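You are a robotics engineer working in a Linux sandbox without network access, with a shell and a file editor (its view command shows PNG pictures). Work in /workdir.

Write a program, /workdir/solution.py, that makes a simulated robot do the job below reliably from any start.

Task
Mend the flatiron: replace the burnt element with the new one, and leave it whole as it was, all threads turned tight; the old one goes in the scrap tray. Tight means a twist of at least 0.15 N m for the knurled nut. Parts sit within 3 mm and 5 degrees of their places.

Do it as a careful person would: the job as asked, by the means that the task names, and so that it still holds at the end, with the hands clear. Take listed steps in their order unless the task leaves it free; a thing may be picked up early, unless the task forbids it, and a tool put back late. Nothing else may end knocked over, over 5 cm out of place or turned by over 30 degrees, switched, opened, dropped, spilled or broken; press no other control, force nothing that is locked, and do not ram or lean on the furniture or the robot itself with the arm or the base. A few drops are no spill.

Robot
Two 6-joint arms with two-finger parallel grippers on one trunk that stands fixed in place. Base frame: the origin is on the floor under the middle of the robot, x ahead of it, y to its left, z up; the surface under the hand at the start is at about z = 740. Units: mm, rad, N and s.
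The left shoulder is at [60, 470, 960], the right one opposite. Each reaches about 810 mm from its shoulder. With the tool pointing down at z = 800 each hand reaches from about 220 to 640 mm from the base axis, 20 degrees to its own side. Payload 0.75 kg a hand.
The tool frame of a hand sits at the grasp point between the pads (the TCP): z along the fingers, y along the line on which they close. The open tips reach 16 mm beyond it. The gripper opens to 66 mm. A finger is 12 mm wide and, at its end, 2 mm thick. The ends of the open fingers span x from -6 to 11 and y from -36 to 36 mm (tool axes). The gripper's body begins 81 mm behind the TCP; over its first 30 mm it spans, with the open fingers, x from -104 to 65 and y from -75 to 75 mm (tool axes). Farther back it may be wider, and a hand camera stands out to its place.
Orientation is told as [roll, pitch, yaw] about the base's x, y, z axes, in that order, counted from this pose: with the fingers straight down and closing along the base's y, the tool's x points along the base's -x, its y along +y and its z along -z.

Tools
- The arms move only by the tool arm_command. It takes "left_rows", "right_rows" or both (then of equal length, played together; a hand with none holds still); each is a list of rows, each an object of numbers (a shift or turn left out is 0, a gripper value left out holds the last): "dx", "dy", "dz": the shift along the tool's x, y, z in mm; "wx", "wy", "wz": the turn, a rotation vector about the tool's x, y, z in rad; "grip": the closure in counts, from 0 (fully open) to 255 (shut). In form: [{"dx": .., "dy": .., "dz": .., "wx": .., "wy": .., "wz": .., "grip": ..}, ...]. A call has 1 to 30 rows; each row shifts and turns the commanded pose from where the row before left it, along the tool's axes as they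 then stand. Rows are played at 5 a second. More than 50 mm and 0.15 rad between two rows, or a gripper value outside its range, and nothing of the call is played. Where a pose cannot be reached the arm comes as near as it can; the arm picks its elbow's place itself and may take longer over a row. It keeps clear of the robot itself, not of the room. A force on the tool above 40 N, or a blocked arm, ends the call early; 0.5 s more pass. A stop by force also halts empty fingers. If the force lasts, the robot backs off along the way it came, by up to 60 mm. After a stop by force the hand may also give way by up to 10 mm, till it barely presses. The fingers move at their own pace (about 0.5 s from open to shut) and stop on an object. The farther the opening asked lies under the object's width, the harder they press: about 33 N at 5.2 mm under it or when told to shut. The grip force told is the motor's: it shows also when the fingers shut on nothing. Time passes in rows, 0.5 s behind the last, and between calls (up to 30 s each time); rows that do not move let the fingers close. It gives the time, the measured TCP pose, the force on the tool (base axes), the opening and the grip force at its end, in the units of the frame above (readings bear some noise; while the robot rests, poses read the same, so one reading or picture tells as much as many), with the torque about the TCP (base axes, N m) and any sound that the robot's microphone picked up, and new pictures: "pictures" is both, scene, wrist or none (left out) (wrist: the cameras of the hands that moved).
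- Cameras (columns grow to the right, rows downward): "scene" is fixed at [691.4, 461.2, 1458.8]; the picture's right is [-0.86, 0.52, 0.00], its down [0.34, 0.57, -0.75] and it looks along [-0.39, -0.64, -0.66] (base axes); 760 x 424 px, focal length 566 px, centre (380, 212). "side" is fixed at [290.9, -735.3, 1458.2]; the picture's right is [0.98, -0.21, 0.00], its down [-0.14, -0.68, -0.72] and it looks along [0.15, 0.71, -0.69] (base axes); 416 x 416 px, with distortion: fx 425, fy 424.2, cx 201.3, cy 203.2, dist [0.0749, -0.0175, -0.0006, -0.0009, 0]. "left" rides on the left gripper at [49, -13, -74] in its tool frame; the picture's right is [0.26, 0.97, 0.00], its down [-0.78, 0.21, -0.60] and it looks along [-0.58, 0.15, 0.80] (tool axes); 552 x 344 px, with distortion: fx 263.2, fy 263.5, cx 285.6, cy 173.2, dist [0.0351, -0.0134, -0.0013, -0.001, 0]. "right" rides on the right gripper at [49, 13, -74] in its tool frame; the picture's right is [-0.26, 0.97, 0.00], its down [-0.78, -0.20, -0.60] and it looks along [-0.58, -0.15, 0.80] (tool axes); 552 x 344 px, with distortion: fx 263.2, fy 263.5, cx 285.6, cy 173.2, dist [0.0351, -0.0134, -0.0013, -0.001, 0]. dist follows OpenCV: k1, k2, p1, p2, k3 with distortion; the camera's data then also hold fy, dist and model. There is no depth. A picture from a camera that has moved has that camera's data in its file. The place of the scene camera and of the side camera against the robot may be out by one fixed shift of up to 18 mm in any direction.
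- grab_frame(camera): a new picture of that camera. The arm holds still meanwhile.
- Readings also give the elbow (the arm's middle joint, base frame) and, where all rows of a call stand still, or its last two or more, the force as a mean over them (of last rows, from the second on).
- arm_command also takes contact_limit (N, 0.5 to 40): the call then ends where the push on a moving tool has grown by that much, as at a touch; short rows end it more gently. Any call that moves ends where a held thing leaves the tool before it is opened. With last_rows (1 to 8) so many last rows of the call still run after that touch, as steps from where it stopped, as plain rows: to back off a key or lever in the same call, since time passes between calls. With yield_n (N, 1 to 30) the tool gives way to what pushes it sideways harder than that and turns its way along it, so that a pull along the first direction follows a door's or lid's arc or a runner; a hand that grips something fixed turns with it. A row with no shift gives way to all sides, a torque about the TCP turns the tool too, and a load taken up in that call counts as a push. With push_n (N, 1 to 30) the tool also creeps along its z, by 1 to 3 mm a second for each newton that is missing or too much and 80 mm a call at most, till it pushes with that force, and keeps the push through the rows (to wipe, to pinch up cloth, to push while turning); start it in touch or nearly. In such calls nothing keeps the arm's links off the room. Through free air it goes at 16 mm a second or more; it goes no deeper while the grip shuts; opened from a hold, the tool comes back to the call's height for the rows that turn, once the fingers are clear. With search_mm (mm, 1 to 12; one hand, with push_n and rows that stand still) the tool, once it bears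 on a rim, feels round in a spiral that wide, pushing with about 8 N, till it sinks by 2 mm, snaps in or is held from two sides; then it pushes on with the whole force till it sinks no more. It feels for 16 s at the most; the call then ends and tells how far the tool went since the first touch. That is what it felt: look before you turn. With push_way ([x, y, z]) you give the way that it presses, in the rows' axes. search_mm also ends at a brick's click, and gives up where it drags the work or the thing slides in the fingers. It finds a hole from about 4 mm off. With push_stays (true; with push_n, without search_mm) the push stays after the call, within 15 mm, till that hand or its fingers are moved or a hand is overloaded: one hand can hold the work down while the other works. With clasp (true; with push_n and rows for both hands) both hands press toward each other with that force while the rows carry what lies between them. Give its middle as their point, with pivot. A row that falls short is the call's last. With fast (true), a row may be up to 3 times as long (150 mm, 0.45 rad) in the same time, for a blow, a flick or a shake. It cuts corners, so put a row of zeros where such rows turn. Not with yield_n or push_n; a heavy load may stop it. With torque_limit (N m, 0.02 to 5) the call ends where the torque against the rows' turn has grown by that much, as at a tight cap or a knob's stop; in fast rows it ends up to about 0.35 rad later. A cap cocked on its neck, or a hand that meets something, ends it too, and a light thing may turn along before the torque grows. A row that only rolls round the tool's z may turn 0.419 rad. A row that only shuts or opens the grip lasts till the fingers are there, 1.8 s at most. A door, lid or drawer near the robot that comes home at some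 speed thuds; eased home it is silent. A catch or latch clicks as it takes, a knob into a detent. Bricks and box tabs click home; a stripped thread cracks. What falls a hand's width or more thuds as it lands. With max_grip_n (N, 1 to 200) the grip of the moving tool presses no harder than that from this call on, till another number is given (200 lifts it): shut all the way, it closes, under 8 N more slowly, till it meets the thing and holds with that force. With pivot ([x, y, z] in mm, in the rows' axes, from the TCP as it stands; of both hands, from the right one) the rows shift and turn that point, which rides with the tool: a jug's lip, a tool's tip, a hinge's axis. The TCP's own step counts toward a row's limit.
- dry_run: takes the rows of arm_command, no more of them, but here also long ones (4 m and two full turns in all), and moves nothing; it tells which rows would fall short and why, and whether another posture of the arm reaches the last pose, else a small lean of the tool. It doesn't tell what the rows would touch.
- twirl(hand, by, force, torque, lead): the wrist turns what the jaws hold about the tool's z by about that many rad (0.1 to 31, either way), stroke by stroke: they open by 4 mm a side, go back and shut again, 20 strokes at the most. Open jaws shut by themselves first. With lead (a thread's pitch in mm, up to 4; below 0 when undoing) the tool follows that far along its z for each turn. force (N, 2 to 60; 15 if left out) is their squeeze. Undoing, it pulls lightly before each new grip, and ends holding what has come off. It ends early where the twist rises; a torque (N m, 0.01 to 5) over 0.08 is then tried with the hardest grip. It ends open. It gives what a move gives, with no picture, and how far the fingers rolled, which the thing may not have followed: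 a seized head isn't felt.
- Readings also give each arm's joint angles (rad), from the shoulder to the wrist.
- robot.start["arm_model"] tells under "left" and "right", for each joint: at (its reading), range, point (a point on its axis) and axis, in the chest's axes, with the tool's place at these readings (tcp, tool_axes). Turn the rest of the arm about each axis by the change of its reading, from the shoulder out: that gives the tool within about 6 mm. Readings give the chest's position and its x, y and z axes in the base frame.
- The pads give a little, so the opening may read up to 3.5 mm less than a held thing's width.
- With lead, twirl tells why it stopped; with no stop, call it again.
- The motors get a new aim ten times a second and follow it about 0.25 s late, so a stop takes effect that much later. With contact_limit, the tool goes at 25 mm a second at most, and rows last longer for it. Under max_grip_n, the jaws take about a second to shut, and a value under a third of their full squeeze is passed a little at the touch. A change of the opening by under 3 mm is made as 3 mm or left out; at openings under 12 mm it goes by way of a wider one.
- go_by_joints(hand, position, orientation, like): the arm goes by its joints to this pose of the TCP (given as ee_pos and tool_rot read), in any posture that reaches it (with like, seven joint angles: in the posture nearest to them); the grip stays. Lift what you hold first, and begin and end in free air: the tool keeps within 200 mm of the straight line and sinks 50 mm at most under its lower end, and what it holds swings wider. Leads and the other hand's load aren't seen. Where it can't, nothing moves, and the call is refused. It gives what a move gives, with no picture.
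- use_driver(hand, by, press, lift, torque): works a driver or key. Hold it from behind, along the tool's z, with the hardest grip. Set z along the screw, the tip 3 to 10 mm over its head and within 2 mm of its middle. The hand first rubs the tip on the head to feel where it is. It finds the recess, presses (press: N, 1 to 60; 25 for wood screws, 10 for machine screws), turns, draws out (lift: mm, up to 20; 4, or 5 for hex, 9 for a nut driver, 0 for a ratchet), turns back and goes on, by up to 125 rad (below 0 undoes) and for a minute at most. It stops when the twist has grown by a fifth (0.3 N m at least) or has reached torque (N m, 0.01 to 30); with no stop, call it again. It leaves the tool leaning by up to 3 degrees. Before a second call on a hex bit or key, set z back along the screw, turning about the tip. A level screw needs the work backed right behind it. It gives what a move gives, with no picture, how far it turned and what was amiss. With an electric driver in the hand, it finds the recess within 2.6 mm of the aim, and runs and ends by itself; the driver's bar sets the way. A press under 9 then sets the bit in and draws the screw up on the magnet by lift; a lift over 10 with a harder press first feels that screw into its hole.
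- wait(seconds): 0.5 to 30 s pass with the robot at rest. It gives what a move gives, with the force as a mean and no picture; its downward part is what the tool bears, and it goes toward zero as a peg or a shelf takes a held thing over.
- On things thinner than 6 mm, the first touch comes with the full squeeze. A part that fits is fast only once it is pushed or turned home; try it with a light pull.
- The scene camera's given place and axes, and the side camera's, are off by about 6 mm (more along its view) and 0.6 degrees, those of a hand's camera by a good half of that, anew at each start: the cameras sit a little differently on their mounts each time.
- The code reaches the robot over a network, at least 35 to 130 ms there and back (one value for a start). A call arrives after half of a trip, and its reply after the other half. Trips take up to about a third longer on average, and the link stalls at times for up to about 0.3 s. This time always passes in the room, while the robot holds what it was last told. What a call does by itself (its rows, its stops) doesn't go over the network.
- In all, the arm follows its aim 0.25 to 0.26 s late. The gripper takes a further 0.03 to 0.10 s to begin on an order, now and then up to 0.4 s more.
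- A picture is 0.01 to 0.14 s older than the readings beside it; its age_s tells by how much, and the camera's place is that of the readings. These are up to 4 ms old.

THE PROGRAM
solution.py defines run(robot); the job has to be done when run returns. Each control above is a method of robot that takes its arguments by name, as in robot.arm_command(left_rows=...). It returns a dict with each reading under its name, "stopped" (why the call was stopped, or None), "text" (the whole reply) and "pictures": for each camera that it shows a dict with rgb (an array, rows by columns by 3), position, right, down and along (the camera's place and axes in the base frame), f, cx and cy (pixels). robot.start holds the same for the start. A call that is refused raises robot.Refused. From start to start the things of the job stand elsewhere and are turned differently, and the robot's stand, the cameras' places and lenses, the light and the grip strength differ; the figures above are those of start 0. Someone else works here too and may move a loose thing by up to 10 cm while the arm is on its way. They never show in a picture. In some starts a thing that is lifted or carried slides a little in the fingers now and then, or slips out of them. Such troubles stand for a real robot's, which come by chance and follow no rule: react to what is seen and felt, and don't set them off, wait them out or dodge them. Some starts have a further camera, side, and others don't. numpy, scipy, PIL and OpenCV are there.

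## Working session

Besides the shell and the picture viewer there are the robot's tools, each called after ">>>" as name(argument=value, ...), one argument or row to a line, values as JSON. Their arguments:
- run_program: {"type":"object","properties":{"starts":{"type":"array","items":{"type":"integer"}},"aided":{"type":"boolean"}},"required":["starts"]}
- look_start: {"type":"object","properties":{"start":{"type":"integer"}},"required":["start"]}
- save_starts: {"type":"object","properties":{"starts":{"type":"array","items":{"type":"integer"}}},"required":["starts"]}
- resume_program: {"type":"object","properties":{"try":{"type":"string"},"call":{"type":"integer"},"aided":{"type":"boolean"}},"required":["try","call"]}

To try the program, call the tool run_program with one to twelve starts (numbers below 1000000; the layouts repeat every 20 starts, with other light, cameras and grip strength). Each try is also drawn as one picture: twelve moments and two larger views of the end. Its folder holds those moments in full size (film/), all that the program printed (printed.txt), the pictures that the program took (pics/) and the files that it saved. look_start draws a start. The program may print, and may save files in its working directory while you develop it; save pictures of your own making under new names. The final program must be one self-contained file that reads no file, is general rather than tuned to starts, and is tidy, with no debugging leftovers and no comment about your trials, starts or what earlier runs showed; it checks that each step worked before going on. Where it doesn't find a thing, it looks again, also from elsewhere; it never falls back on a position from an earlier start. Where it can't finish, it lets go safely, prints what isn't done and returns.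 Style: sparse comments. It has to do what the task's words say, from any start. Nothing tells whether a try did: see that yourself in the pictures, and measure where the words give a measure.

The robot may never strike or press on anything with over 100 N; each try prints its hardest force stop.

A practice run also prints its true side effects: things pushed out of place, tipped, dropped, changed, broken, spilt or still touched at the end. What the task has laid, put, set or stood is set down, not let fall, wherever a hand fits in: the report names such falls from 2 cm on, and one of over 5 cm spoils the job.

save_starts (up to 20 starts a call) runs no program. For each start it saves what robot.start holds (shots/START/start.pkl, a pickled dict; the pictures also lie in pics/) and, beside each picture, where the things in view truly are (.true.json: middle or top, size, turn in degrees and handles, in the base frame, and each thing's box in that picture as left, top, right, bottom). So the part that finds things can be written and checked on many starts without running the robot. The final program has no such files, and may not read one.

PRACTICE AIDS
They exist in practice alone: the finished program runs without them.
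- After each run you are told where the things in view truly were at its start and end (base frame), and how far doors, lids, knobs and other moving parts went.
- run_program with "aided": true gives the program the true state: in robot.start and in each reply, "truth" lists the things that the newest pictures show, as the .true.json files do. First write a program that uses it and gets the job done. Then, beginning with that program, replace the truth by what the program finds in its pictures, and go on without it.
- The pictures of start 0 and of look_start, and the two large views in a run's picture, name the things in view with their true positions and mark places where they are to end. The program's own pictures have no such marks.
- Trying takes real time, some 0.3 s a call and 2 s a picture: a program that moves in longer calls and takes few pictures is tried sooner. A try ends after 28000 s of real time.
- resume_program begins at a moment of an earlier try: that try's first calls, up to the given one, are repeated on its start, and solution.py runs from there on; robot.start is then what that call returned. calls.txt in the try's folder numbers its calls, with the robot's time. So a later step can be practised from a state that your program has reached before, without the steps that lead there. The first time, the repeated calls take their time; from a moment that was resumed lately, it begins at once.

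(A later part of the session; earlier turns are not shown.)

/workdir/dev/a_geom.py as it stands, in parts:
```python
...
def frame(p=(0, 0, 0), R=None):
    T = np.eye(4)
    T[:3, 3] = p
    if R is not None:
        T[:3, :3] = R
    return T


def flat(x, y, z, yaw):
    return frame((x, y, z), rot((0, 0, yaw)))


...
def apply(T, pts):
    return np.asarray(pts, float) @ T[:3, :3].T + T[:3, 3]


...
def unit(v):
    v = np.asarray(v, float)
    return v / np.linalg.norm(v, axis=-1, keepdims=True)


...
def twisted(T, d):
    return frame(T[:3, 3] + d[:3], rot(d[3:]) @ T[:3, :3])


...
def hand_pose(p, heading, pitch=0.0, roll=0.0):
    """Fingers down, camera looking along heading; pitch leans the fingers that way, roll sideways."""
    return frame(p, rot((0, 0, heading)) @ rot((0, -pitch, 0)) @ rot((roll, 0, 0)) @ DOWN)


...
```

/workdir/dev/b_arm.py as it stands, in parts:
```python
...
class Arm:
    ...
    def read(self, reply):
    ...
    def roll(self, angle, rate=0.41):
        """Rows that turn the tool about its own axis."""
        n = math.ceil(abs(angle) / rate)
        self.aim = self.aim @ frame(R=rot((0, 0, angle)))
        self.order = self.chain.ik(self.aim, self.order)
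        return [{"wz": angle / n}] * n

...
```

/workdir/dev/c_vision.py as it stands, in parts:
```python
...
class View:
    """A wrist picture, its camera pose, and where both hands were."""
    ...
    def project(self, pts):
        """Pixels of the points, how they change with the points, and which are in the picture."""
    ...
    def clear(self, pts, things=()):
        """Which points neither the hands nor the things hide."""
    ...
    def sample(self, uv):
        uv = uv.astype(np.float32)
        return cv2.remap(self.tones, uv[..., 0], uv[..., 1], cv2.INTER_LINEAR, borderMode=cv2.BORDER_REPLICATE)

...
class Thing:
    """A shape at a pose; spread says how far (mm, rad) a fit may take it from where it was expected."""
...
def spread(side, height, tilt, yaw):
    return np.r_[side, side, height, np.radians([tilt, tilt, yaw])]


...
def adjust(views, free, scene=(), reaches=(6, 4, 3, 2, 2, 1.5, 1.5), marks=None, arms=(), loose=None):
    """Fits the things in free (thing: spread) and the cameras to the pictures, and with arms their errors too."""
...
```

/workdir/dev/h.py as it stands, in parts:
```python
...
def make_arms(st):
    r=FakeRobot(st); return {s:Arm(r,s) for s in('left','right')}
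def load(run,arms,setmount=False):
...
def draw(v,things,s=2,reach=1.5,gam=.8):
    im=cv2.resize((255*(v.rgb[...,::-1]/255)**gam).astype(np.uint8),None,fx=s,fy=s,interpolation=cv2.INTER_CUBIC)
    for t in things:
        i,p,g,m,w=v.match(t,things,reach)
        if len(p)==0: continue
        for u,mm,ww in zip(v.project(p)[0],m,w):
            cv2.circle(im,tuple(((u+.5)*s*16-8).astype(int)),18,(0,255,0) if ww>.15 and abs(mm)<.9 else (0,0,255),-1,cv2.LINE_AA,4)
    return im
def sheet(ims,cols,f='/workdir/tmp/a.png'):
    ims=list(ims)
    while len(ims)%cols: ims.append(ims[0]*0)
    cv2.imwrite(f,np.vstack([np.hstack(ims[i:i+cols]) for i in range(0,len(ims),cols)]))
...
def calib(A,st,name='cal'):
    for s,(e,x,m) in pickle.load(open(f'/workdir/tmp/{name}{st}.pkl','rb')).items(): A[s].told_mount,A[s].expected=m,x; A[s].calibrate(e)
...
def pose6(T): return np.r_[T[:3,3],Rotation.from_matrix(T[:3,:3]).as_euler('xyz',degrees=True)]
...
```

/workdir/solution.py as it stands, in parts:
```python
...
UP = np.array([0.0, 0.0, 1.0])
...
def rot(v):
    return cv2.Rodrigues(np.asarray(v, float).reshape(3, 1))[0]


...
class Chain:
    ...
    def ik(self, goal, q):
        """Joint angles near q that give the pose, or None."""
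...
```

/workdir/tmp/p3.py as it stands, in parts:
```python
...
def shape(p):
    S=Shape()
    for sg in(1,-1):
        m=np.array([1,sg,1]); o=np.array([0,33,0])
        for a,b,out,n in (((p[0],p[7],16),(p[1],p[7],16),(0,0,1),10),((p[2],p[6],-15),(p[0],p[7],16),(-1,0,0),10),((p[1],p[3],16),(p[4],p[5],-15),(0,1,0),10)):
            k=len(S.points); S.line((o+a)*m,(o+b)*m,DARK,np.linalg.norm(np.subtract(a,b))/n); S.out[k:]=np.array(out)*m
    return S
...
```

View /workdir/tmp/a.png

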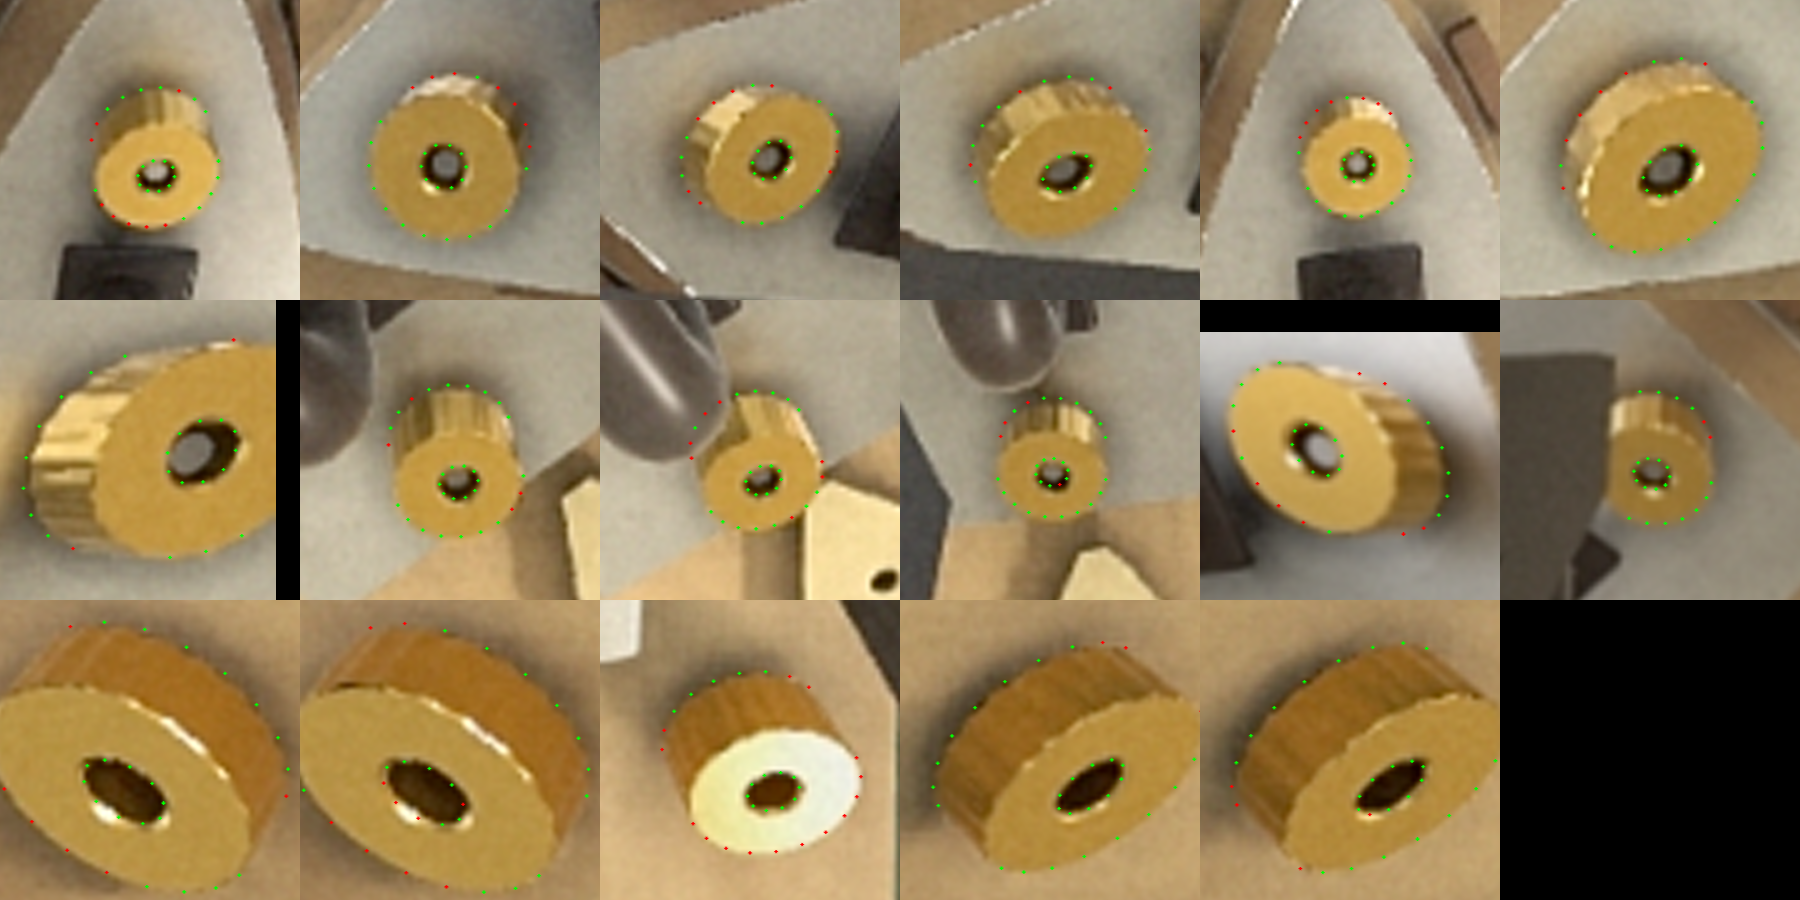

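```bash
cd /workdir && cat > dev/c_shapes.py <<'E'


# ---------------------------------------------------------------- shapes

# How the inside of an edge differs from its outside, in the terms of View.tones.
DARK, COOL, WARM, RED, ANY = (-1, 0, 0), (0, 1, 0), (0, -1, 0), (0, 0, 1), (0, 0, 0)
PALE, METAL = (0.7, -0.3, -0.6), (-0.3, 1, 0)


def solid(pts, shrink=0.0):
    """Outward planes of the convex hull of the points."""
    planes = spatial.ConvexHull(np.array(pts, float)).equations
    return planes[np.unique(planes.round(3), axis=0, return_index=True)[1]] + [0, 0, 0, shrink]


def box(xs, ys, zs):
    return [(x, y, z) for x in xs for y in ys for z in zs]


def oblong(x0, x1, half, z):
    return np.array([(x0, -half, z), (x1, -half, z), (x1, half, z), (x0, half, z)], float)


def circle(x, radius, z, n=16):
    a = np.arange(n) * 2 * math.pi / n
    return np.c_[x + radius * np.cos(a), radius * np.sin(a), np.full(n, z)]


def boat(heel, nose, halves, z):
    side = np.c_[[heel, -62, -22, 2, 28, 54, 80, 105, nose], halves, np.full(9, z)]
    return np.r_[side * [1, -1, 1], side[::-1]]


def level(pts, z):
    return np.asarray(pts) * [1, 1, 0] + UP * z


class Shape:
    """Edge points with their directions and tones, and convex solids that hide what lies behind them."""

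    def __init__(self, outline):
        self.outline = outline
        self.points = self.along = self.out = self.tones = np.zeros((0, 3))
        self.radius = self.wall = self.limit = np.zeros(0)
        self.solids = []

    def add(self, points, along, tone, out=None, radius=0.0, wall=0.0, limit=99.0):
        """With a radius the points are a rod's axis. Where a wall of that height faces the camera, its foot
        is the edge. The edge is sought only where the search is narrower than limit (mm)."""
        along = np.broadcast_to(unit(along), points.shape)
        out = np.cross(along, UP) if out is None else out
        self.points, self.along = np.r_[self.points, points], np.r_[self.along, along]
        self.out = np.r_[self.out, np.broadcast_to(out, points.shape)]
        self.tones = np.r_[self.tones, np.broadcast_to(tone, points.shape)]
        self.radius = np.r_[self.radius, np.full(len(points), radius)]
        self.wall = np.r_[self.wall, np.full(len(points), wall)]
        self.limit = np.r_[self.limit, np.full(len(points), limit)]

    def line(self, a, b, tone, gap=4.0, **options):
        a, b = np.array(a, float), np.array(b, float)
        n = max(1, round(np.linalg.norm(b - a) / gap))
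        self.add(a + (np.arange(n)[:, None] + 0.5) / n * (b - a), b - a, tone, **options)

    def loop(self, corners, tone, gap=4.0, **options):
        for a, b in zip(corners, np.roll(corners, -1, 0)):
            self.line(a, b, tone, gap, **options)

    def ring(self, x, radius, z, tone, n=16, **options):
        self.add(circle(x, radius, z, n), np.cross(UP, circle(0, 1, 0, n)), tone, **options)

    def rod(self, a, b, radius, tone, gap=3.0, **options):
        for side in (radius, -radius):
            self.line(a, b, tone, gap, radius=side, **options)

    def block(self, pts, low, high):
        self.solids.append(solid(np.r_[level(pts, low), level(pts, high)], 0.6))


# The parts of the iron: x runs to the nose from midway between the studs, z up from the part's foot.
STUDS, STUD_TOP, KNOB = (77.4, -77.4), 55.0, -39.3


def sole_shape():
    s = Shape(boat(-101.5, 130, [47.3, 52.2, 53.6, 51.9, 47.4, 40.2, 30, 16.8, 1.1], 9))
    s.loop(s.outline, COOL)
    for x in STUDS:
        s.rod((x, 0, 20), (x, 0, 42), 2.65, ANY, limit=3)
        s.rod((x, 0, 43), (x, 0, 53), 2.85, ANY, 2, limit=3)
        s.block(circle(x, 2.8, 0, 6), 10, STUD_TOP)
    s.block(s.outline, 0, 9)
    return s


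def element_shape(new):
    s = Shape(boat(-93.5, 113.4, [40.2, 43.5, 44.9, 43.4, 39, 31.5, 21, 8, 3.2], 2))
    s.loop(s.outline, PALE if new else DARK, 3, wall=1.5)
    s.ring(KNOB, 8.9, 21, COOL if new else ANY, 20, wall=19, limit=99 if new else 3)
    for x in STUDS:
        s.ring(x, 3.3, 2, DARK if new else ANY, 12, limit=3)
    for x in np.arange(-88.5, 70, 5):
        for side in (1, -1):
            for end in (1, -1):
                s.line((x + 1.1 * end, 14 * side, 2), (x + 1.1 * end, (28 - x / 8) * side, 2), METAL if new else DARK,
                       15, out=(end, 0, 0), limit=1.6)
    s.block(s.outline, 0, 2)
    s.block(circle(KNOB, 8.5, 0, 8), 2, 21)
    return s


def plate_shape():
    s = Shape(boat(-94.2, 115, [41, 44.4, 45.8, 44.3, 39.7, 32.2, 21.6, 8.7, 2.8], 6))
    s.loop(s.outline, DARK, 3, wall=5)
    s.ring(KNOB, 10, 6, ANY, limit=2)
    for x in STUDS:
        s.ring(x, 3.6, 6, DARK, 12, limit=3)
    s.loop(oblong(-22.5, 27, 5.7, 21), ANY, limit=2)
    s.block(s.outline, 0, 6)
    s.block(oblong(-22.5, 27, 5.7, 0), 6, 21)
    return s


def cover_shape():
    s = Shape(boat(-96.4, 118.8, [43, 46.8, 48.2, 46.6, 42, 34.7, 24.3, 11.2, 3], 31))
    s.loop(s.outline, COOL, 3)
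    s.loop(oblong(-51.7, 51.7, 13.6, 35), DARK, wall=3)
    s.rod((-26, 0, 75), (26, 0, 75), 8.6, DARK, 5)
    s.block(s.outline, 0, 31)
    s.block(oblong(-48, 48, 8, 0), 68, 83)
    for x in (-42, 42):
        s.block(circle(x, 10, 0, 8), 36, 76)
    return s


def nut_shape():
    s = Shape(circle(0, 10.9, 15.7, 8))
    s.ring(0, 10.9, 15.7, WARM, 24, wall=11.5)
    s.ring(0, 3.3, 15.2, DARK, 16, limit=5)
    s.block(s.outline, 4, 15.7)
    return s


def slab_shape(length, width, height, tone, wall):
    s = Shape(oblong(-length / 2, length / 2, width / 2, height))
    s.loop(s.outline, tone, 8, wall=wall)
    s.block(s.outline, height - 12, height)
    return s


def fingertips_shape():
    s = Shape(None)
    for side in (1, -1):
        for a, b, out, gap in (((-1.8, 33, 16), (7.2, 33, 16), (0, 0, 1), 0.9),
                               ((-13.3, 36.2, -15), (-1.8, 33, 16), (-1, 0, 0), 3.3),
                               ((7.2, 37.7, 16), (13.4, 51.3, -15), (0, side, 0), 3.3)):
            s.line(np.multiply(a, (1, side, 1)), np.multiply(b, (1, side, 1)), DARK, gap, out=out)
    return s


FINGER = [solid(box((-3, 9.5), (-1, 3), (17,)) + box((-15, 18), (0, 46), (-50,))),
          solid(box((-20, 22), (3, 60), (-38, -80)))]
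PALM = solid(box((-104, 65), (-75, 75), (-70, -260)))
E
cat >> dev/c_vision.py <<'E'


def candidates(views, shape, foot, centre, radius, yaws, count=3):
    """Level poses within radius of centre at which the pictures show the shape's outline, best first."""
    top, size = shape.outline[0, 2], np.linalg.norm(shape.outline[:, :2], axis=1).max()
    cell = 1.0 if size < 30 else 2.0 if size < 200 else 3.0
    use = (np.abs(shape.points[:, 2] - top) < 4.5) & (shape.limit > 4) & shape.tones.any(1)
    half, n = math.ceil(size / cell) + 1, math.ceil(radius / cell)
    axis = np.arange(-n - half, n + half + 1) * cell
    grid = np.stack(np.meshgrid(centre[0] + axis, centre[1] + axis, [foot + top], indexing="ij"), -1).reshape(-1, 3)
    tones = np.unique(shape.tones[use], axis=0)
    field, weight = np.zeros((len(tones), len(axis), len(axis), 2), np.float32), 0.5
    for view in views:
        uv, _, ok = view.project(grid)
        ok[ok] = view.clear(grid[ok])
        ok = ndimage.binary_erosion(ok.reshape(len(axis), -1), iterations=3)
        plan = cv2.GaussianBlur(view.sample(uv.reshape(len(axis), -1, 2)), (0, 0), 0.9)
        for f, tone in zip(field, tones):
            slope = np.stack(np.gradient(plan @ tone), -1)
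            f -= slope / (np.linalg.norm(slope, axis=2, keepdims=True) + 0.025) * ok[..., None]
        weight = weight + ok[..., None]
    field /= weight
    scores = np.zeros((len(yaws), 2 * n + 1, 2 * n + 1), np.float32)
    for score, yaw in zip(scores, yaws):
        R = rot((0, 0, yaw))
        for f, tone in zip(field, tones):
            k = use & (shape.tones == tone).all(1)
            template = np.zeros((2 * half + 1, 2 * half + 1, 2), np.float32)
            cells = np.round(shape.points[k] @ R[:2].T / cell).astype(int) + half
            np.add.at(template, tuple(cells.T), shape.out[k] @ R[:2].T)
            score += cv2.matchTemplate(f, template, cv2.TM_CCORR)
    best, poses = scores.max(0), []
    for _ in range(count):
        i, j = np.unravel_index(best.argmax(), best.shape)
        yaw = yaws[scores[:, i, j].argmax()]
        poses.append(flat(centre[0] + (i - n) * cell, centre[1] + (j - n) * cell, foot, yaw))
        best[max(0, i - 6):i + 7, max(0, j - 6):j + 7] = -np.inf
    return poses
E
cat > tmp/p4.py <<'E'
exec(open('/workdir/dev/h.py').read())
A=make_arms(1); L=A['left']; print(L.chain.range.T, L.chain.points, L.chain.at)
for r in range(540,606,6):
    q=L.chain.ik(hand_pose((60+r*.6,470-r*.8,813),-1.57),np.array([.9,.6,1.2,0,1.3,0])); print(r,q)
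for st in(1,22):
  A=make_arms(st); V0=load(f'003_start{st}',A); calib(A,st); vs=V0[::7]
  for name,S,foot,yaws in(('board',slab_shape(620,290,0,WARM,0),752,np.radians(np.arange(0,180,1.5))),('cover',cover_shape(),762,np.radians(np.arange(0,360,2.5))),('new',element_shape(True),762,np.radians(np.arange(0,360,2.5))),('tray',slab_shape(247,123,22,RED,16),752,np.radians(np.arange(0,180,2.5))),('nut',nut_shape(),794,[0])):
    t=time.time(); P=candidates(vs,S,foot,(450,0),330,yaws); print(name,round(time.time()-t,1))
    for T in P:
        th=Thing(name,S,T); adjust(vs,{th:spread(6,1,.3,3)},reaches=(6,4,3,2,1.5)); print('   ',pose6(T),pose6(th.pose),round(th.score,2),th.seen)
E
python3 tmp/p4.py
```

```text
[[-3.05 -1.82  0.03 -3.05 -1.83 -3.05]
 [ 3.05  1.22  3.11  3.05  2.2   3.05]] [[  60.   469.9  911.9]
 [  60.   469.9  960. ]
 [ 112.   380.7 1247.9]
 [ 212.1  208.8 1268.4]
 [ 262.2  122.8 1278.7]
 [ 261.   124.3 1174. ]] [1.04 0.15 1.32 0.   1.69 1.04]
540 [ 0.93  0.82  1.12 -0.    1.2  -0.64]
546 [ 0.93  0.84  1.07 -0.    1.22 -0.64]
552 [ 0.93  0.87  1.03 -0.    1.25 -0.64]
558 [ 0.93  0.89  0.97 -0.    1.27 -0.64]
564 [ 0.93  0.92  0.92 -0.    1.3  -0.64]
570 [ 0.93  0.95  0.86 -0.    1.33 -0.64]
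576 [ 0.93  0.98  0.8  -0.    1.36 -0.64]
582 [ 0.93  1.02  0.73 -0.    1.39 -0.64]
588 [ 0.93  1.06  0.65 -0.    1.43 -0.64]
594 [ 0.93  1.11  0.55 -0.    1.48 -0.64]
600 [ 0.93  1.18  0.41 -0.    1.55 -0.64]
board 3.7
    [420.   0. 752.   0.   0.  90.] [420.    -0.04 751.84   0.08  -0.03  89.99] 0.89 1087
    [420. -30. 752.   0.   0.  90.] [419.96 -30.74 751.8    0.06  -0.02  89.99] 0.75 1053
    [420.  36. 752.   0.   0.  90.] [419.94  35.79 751.78   0.02  -0.    89.99] 0.72 1107
cover 8.1
    [360. -24. 762.   0.   0. -90.] [360.87 -24.62 761.99  -0.1    0.04 -89.95] 0.93 1476
    [362.  -38.  762.    0.    0.  -87.5] [362.18 -33.42 761.39   0.45  -0.08 -87.99] 0.43 1471
    [360.  -10.  762.    0.    0.  -92.5] [359.56 -15.96 762.11  -0.6    0.01 -92.06] 0.46 1465
new 4.9
    [360. 214. 762.   0.   0. -90.] [360.63 214.77 761.77  -0.21   0.05 -89.97] 0.82 1674
    [362.  228.  762.    0.    0.  -87.5] [362.03 225.   761.36  -0.15  -0.17 -87.59] 0.4 1665
    [362.  278.  762.    0.    0.   87.5] [360.86 278.34 762.38   0.04  -0.21  89.58] 0.33 1631
tray 3.2
    [ 420. -240.  752.    0.    0.    0.] [ 420.08 -241.02  750.94    0.23    0.11    0.01] 0.78 423
    [ 438. -240.  752.    0.    0.    0.] [ 437.22 -241.22  750.04    0.26    0.2    -0.04] 0.59 437
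    [ 398. -240.  752.    0.    0.    0.] [ 399.42 -241.22  750.11    0.23    0.25   -0.03] 0.61 405
nut 6.6
    [ 361. -102.  794.    0.    0.    0.] [ 360.91 -101.84  793.05    0.02    0.03    0.  ] 0.77 244
    [361.  52. 794.   0.   0.   0.] [360.8   52.18 793.19  -0.02   0.01   0.  ] 0.68 160
    [643.  -1. 794.   0.   0.   0.] [643.49   0.27 793.28   0.    -0.     0.  ] 0.36 212
board 3.7
    [420. -12. 752.   0.   0.  90.] [420.12 -12.29 751.95   0.13  -0.01  90.01] 0.76 1063
    [420. -33. 752.   0.   0.  90.] [420.12 -32.92 751.84   0.11  -0.05  90.01] 0.74 1038
    [420.  39. 752.   0.   0.  90.] [419.96  39.35 751.62  -0.09  -0.01  89.99] 0.67 1092
cover 7.9
    [362. -24. 762.   0.   0. -90.] [361.18 -24.71 761.64  -0.23  -0.06 -89.94] 0.9 1612
    [360.  -38.  762.    0.    0.  -92.5] [359.63 -35.49 760.91  -0.38  -0.27 -92.68] 0.42 1621
    [362.  -10.  762.    0.    0.  -87.5] [362.76 -15.07 761.21   0.49   0.02 -87.79] 0.44 1619
new 5.3
    [360. 214. 762.   0.   0. -90.] [360.82 214.47 762.    -0.19   0.18 -89.91] 0.74 1805
    [362.  228.  762.    0.    0.  -87.5] [362.24 223.99 761.2    0.02  -0.28 -87.8 ] 0.36 1763
    [360. 278. 762.   0.   0.  90.] [360.52 277.88 762.65   0.1   -0.1   90.06] 0.31 1656
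tray 3.7
    [ 420. -240.  752.    0.    0.    0.] [ 419.95 -240.85  749.99    0.36    0.04    0.06] 0.78 447
    [ 474. -240.  752.    0.    0.    0.] [ 473.89 -240.86  749.87    0.22   -0.01    0.04] 0.54 449
    [ 446. -240.  752.    0.    0.    0.] [ 448.17 -240.85  750.05    0.21    0.01    0.08] 0.55 447
nut 6.3
    [ 361. -102.  794.    0.    0.    0.] [ 361.18 -101.79  792.59    0.02    0.03   -0.  ] 0.76 265
    [361.  52. 794.   0.   0.   0.] [361.08  52.26 792.97  -0.05   0.03  -0.  ] 0.65 328
    [ 622. -164.  794.    0.    0.    0.] [ 622.55 -164.26  793.95    0.     -0.     -0.  ] 0.22 77
```

```bash
cd /workdir
cat > tmp/p4.py <<'E'
exec(open('/workdir/dev/h.py').read())
import glob
P=np.array([[pickle.load(open(f'shots/{i}/start.pkl','rb'))[s+'_ee_pos'] for s in('left','right')] for i in range(20)]); print(P.min(0),P.max(0))
A=make_arms(1); V=load('014_start1',A); V2=load('012_start1',A); V1=load('011_start1',A); V3=load('013_start1',A); calib(A,1)
ims=[]
def org(v,name,S,dx):
    t=[x for x in v.truth if x['name']==name][0]; T=flat(*t['centre'][:2],t['foot_top_z'][0],np.radians(t['yaw'])); return T@frame((-dx,0,0))
rng=np.random.default_rng(0)
for name,S,dx,own,obs in(('new element',element_shape(True),10,[V[30],V[31],V[32]],V[33:35]),('burnt element',element_shape(False),10,[V[9],V[10]],[]),('pressure plate',plate_shape(),10.4,V3[2:4],V3[4:5]),('iron cover',cover_shape(),13.5,V1[4:6],V2[0:2])):
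    for v in own:
        T0=org(v,name,S,dx); R=[]
        for k in range(6):
            v.nudge=np.zeros(6); t=Thing(name,S,twisted(T0,rng.normal(size=6)*spread(2,2,2,1.5)*(k>0)))
            adjust([v],{t:spread(4,4,4,4)},reaches=(24,16,10,7,5,4,3,2,2,1.5),loose={v:VIEW_SPREAD/100}); R.append(np.r_[pose6(t.pose),t.score,t.seen])
            if k==0: ims.append(draw(v,[t],1.3)); keep=t.pose
        R=np.array(R); print(name,v.tag,'truth',pose6(T0),'\n   ',R[0],'\n   sd',R.std(0))
    if obs:
        t.pose=keep; h0=apply(t.pose,[[77.4,0,0],[-77.4,0,0]]); adjust(obs,{t:spread(4,4,4,4)},reaches=(10,7,5,4,3,2,2,1.5)); print('   OBS',pose6(t.pose),t.score,(apply(t.pose,[[77.4,0,0],[-77.4,0,0]])-h0).ravel()); ims.append(draw(obs[0],[t],1.3))
sheet(ims,3)
E
python3 tmp/p4.py
```

```text
[[ 260.1   10.4  994. ]
 [ 257.6 -367.6  995.5]] [[ 366.2  199.4 1091.4]
 [ 440.9 -101.4 1115.3]]
new element new grip truth [360. 216. 762.   0.   0. -90.] 
    [360.32 214.52 761.3   -0.84   0.05 -89.75   0.81 129.  ] 
   sd [0.08 1.77 0.06 0.05 0.28 0.09 0.04 2.24]
new element new up truth [358.83 218.   820.     0.     0.   -89.  ] 
    [360.33 216.74 820.79  -0.96   0.46 -89.35   0.76 129.  ] 
   sd [0.26 3.19 0.21 0.43 0.85 0.21 0.14 2.41]
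new element new hover truth [359. -24. 812.   0.   0. -90.] 
    [360.73 -24.53 812.2   -0.88   0.43 -89.39   0.84 129.  ] 
   sd [0.56 2.38 0.12 1.87 0.64 0.11 0.16 0.75]
   OBS [360.82 -22.95 812.62  -1.89   0.42 -89.77] 0.4931237721021611 [-0.43  1.58  0.43  0.62  1.59  0.41]
burnt element burnt grip truth [359. -25. 762.   0.   0. -90.] 
    [359.63 -24.38 760.4   -0.39   0.25 -90.09   0.91 151.  ] 
   sd [2.4  0.78 2.6  0.59 0.46 0.23 0.22 2.61]
burnt element burnt up truth [357. -27. 822.   0.   0. -90.] 
    [356.58 -26.8  821.92  -0.07  -0.58 -92.07   0.35 149.  ] 
   sd [0.88 0.33 1.23 1.74 1.35 0.73 0.21 3.15]
pressure plate plate grip truth [358.82 -24.6  764.     0.     0.   -89.  ] 
    [359.29 -23.44 761.33   0.17  -0.01 -89.05   0.81  69.  ] 
   sd [0.66 1.88 1.65 1.22 1.   0.55 0.08 1.11]
pressure plate plate up truth [357.82 -21.6  826.     0.     0.   -89.  ] 
    [359.24 -20.42 824.37   0.46  -0.41 -89.15   0.91  68.  ] 
   sd [0.52 1.21 0.51 2.46 0.65 0.46 0.1  1.6 ]
   OBS [359.25 -21.54 824.99  -2.6   -0.33 -89.17] 0.551219512195122 [-0.02 -1.12  0.52  0.04 -1.12  0.73]
iron cover cover grip truth [359.76 -24.5  762.     0.     0.   -89.  ] 
    [360.77 -24.72 761.78   0.59  -1.2  -89.06   1.    59.  ] 
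   sd [ 0.38  0.63  0.14  1.76  0.57  0.09  0.17 14.26]
iron cover cover up truth [359.76 -25.5  835.     0.     0.   -89.  ] 
    [362.27 -26.58 834.39   0.6   -1.16 -89.23   0.97  59.  ] 
   sd [ 0.46  0.48  0.25  2.    0.39  0.07  0.18 18.74]
   OBS [362.28 -24.96 833.35   2.3   -0.58 -89.2 ] 0.36193029490616624 [ 0.05  1.6  -1.83 -0.03  1.63 -0.25]
```

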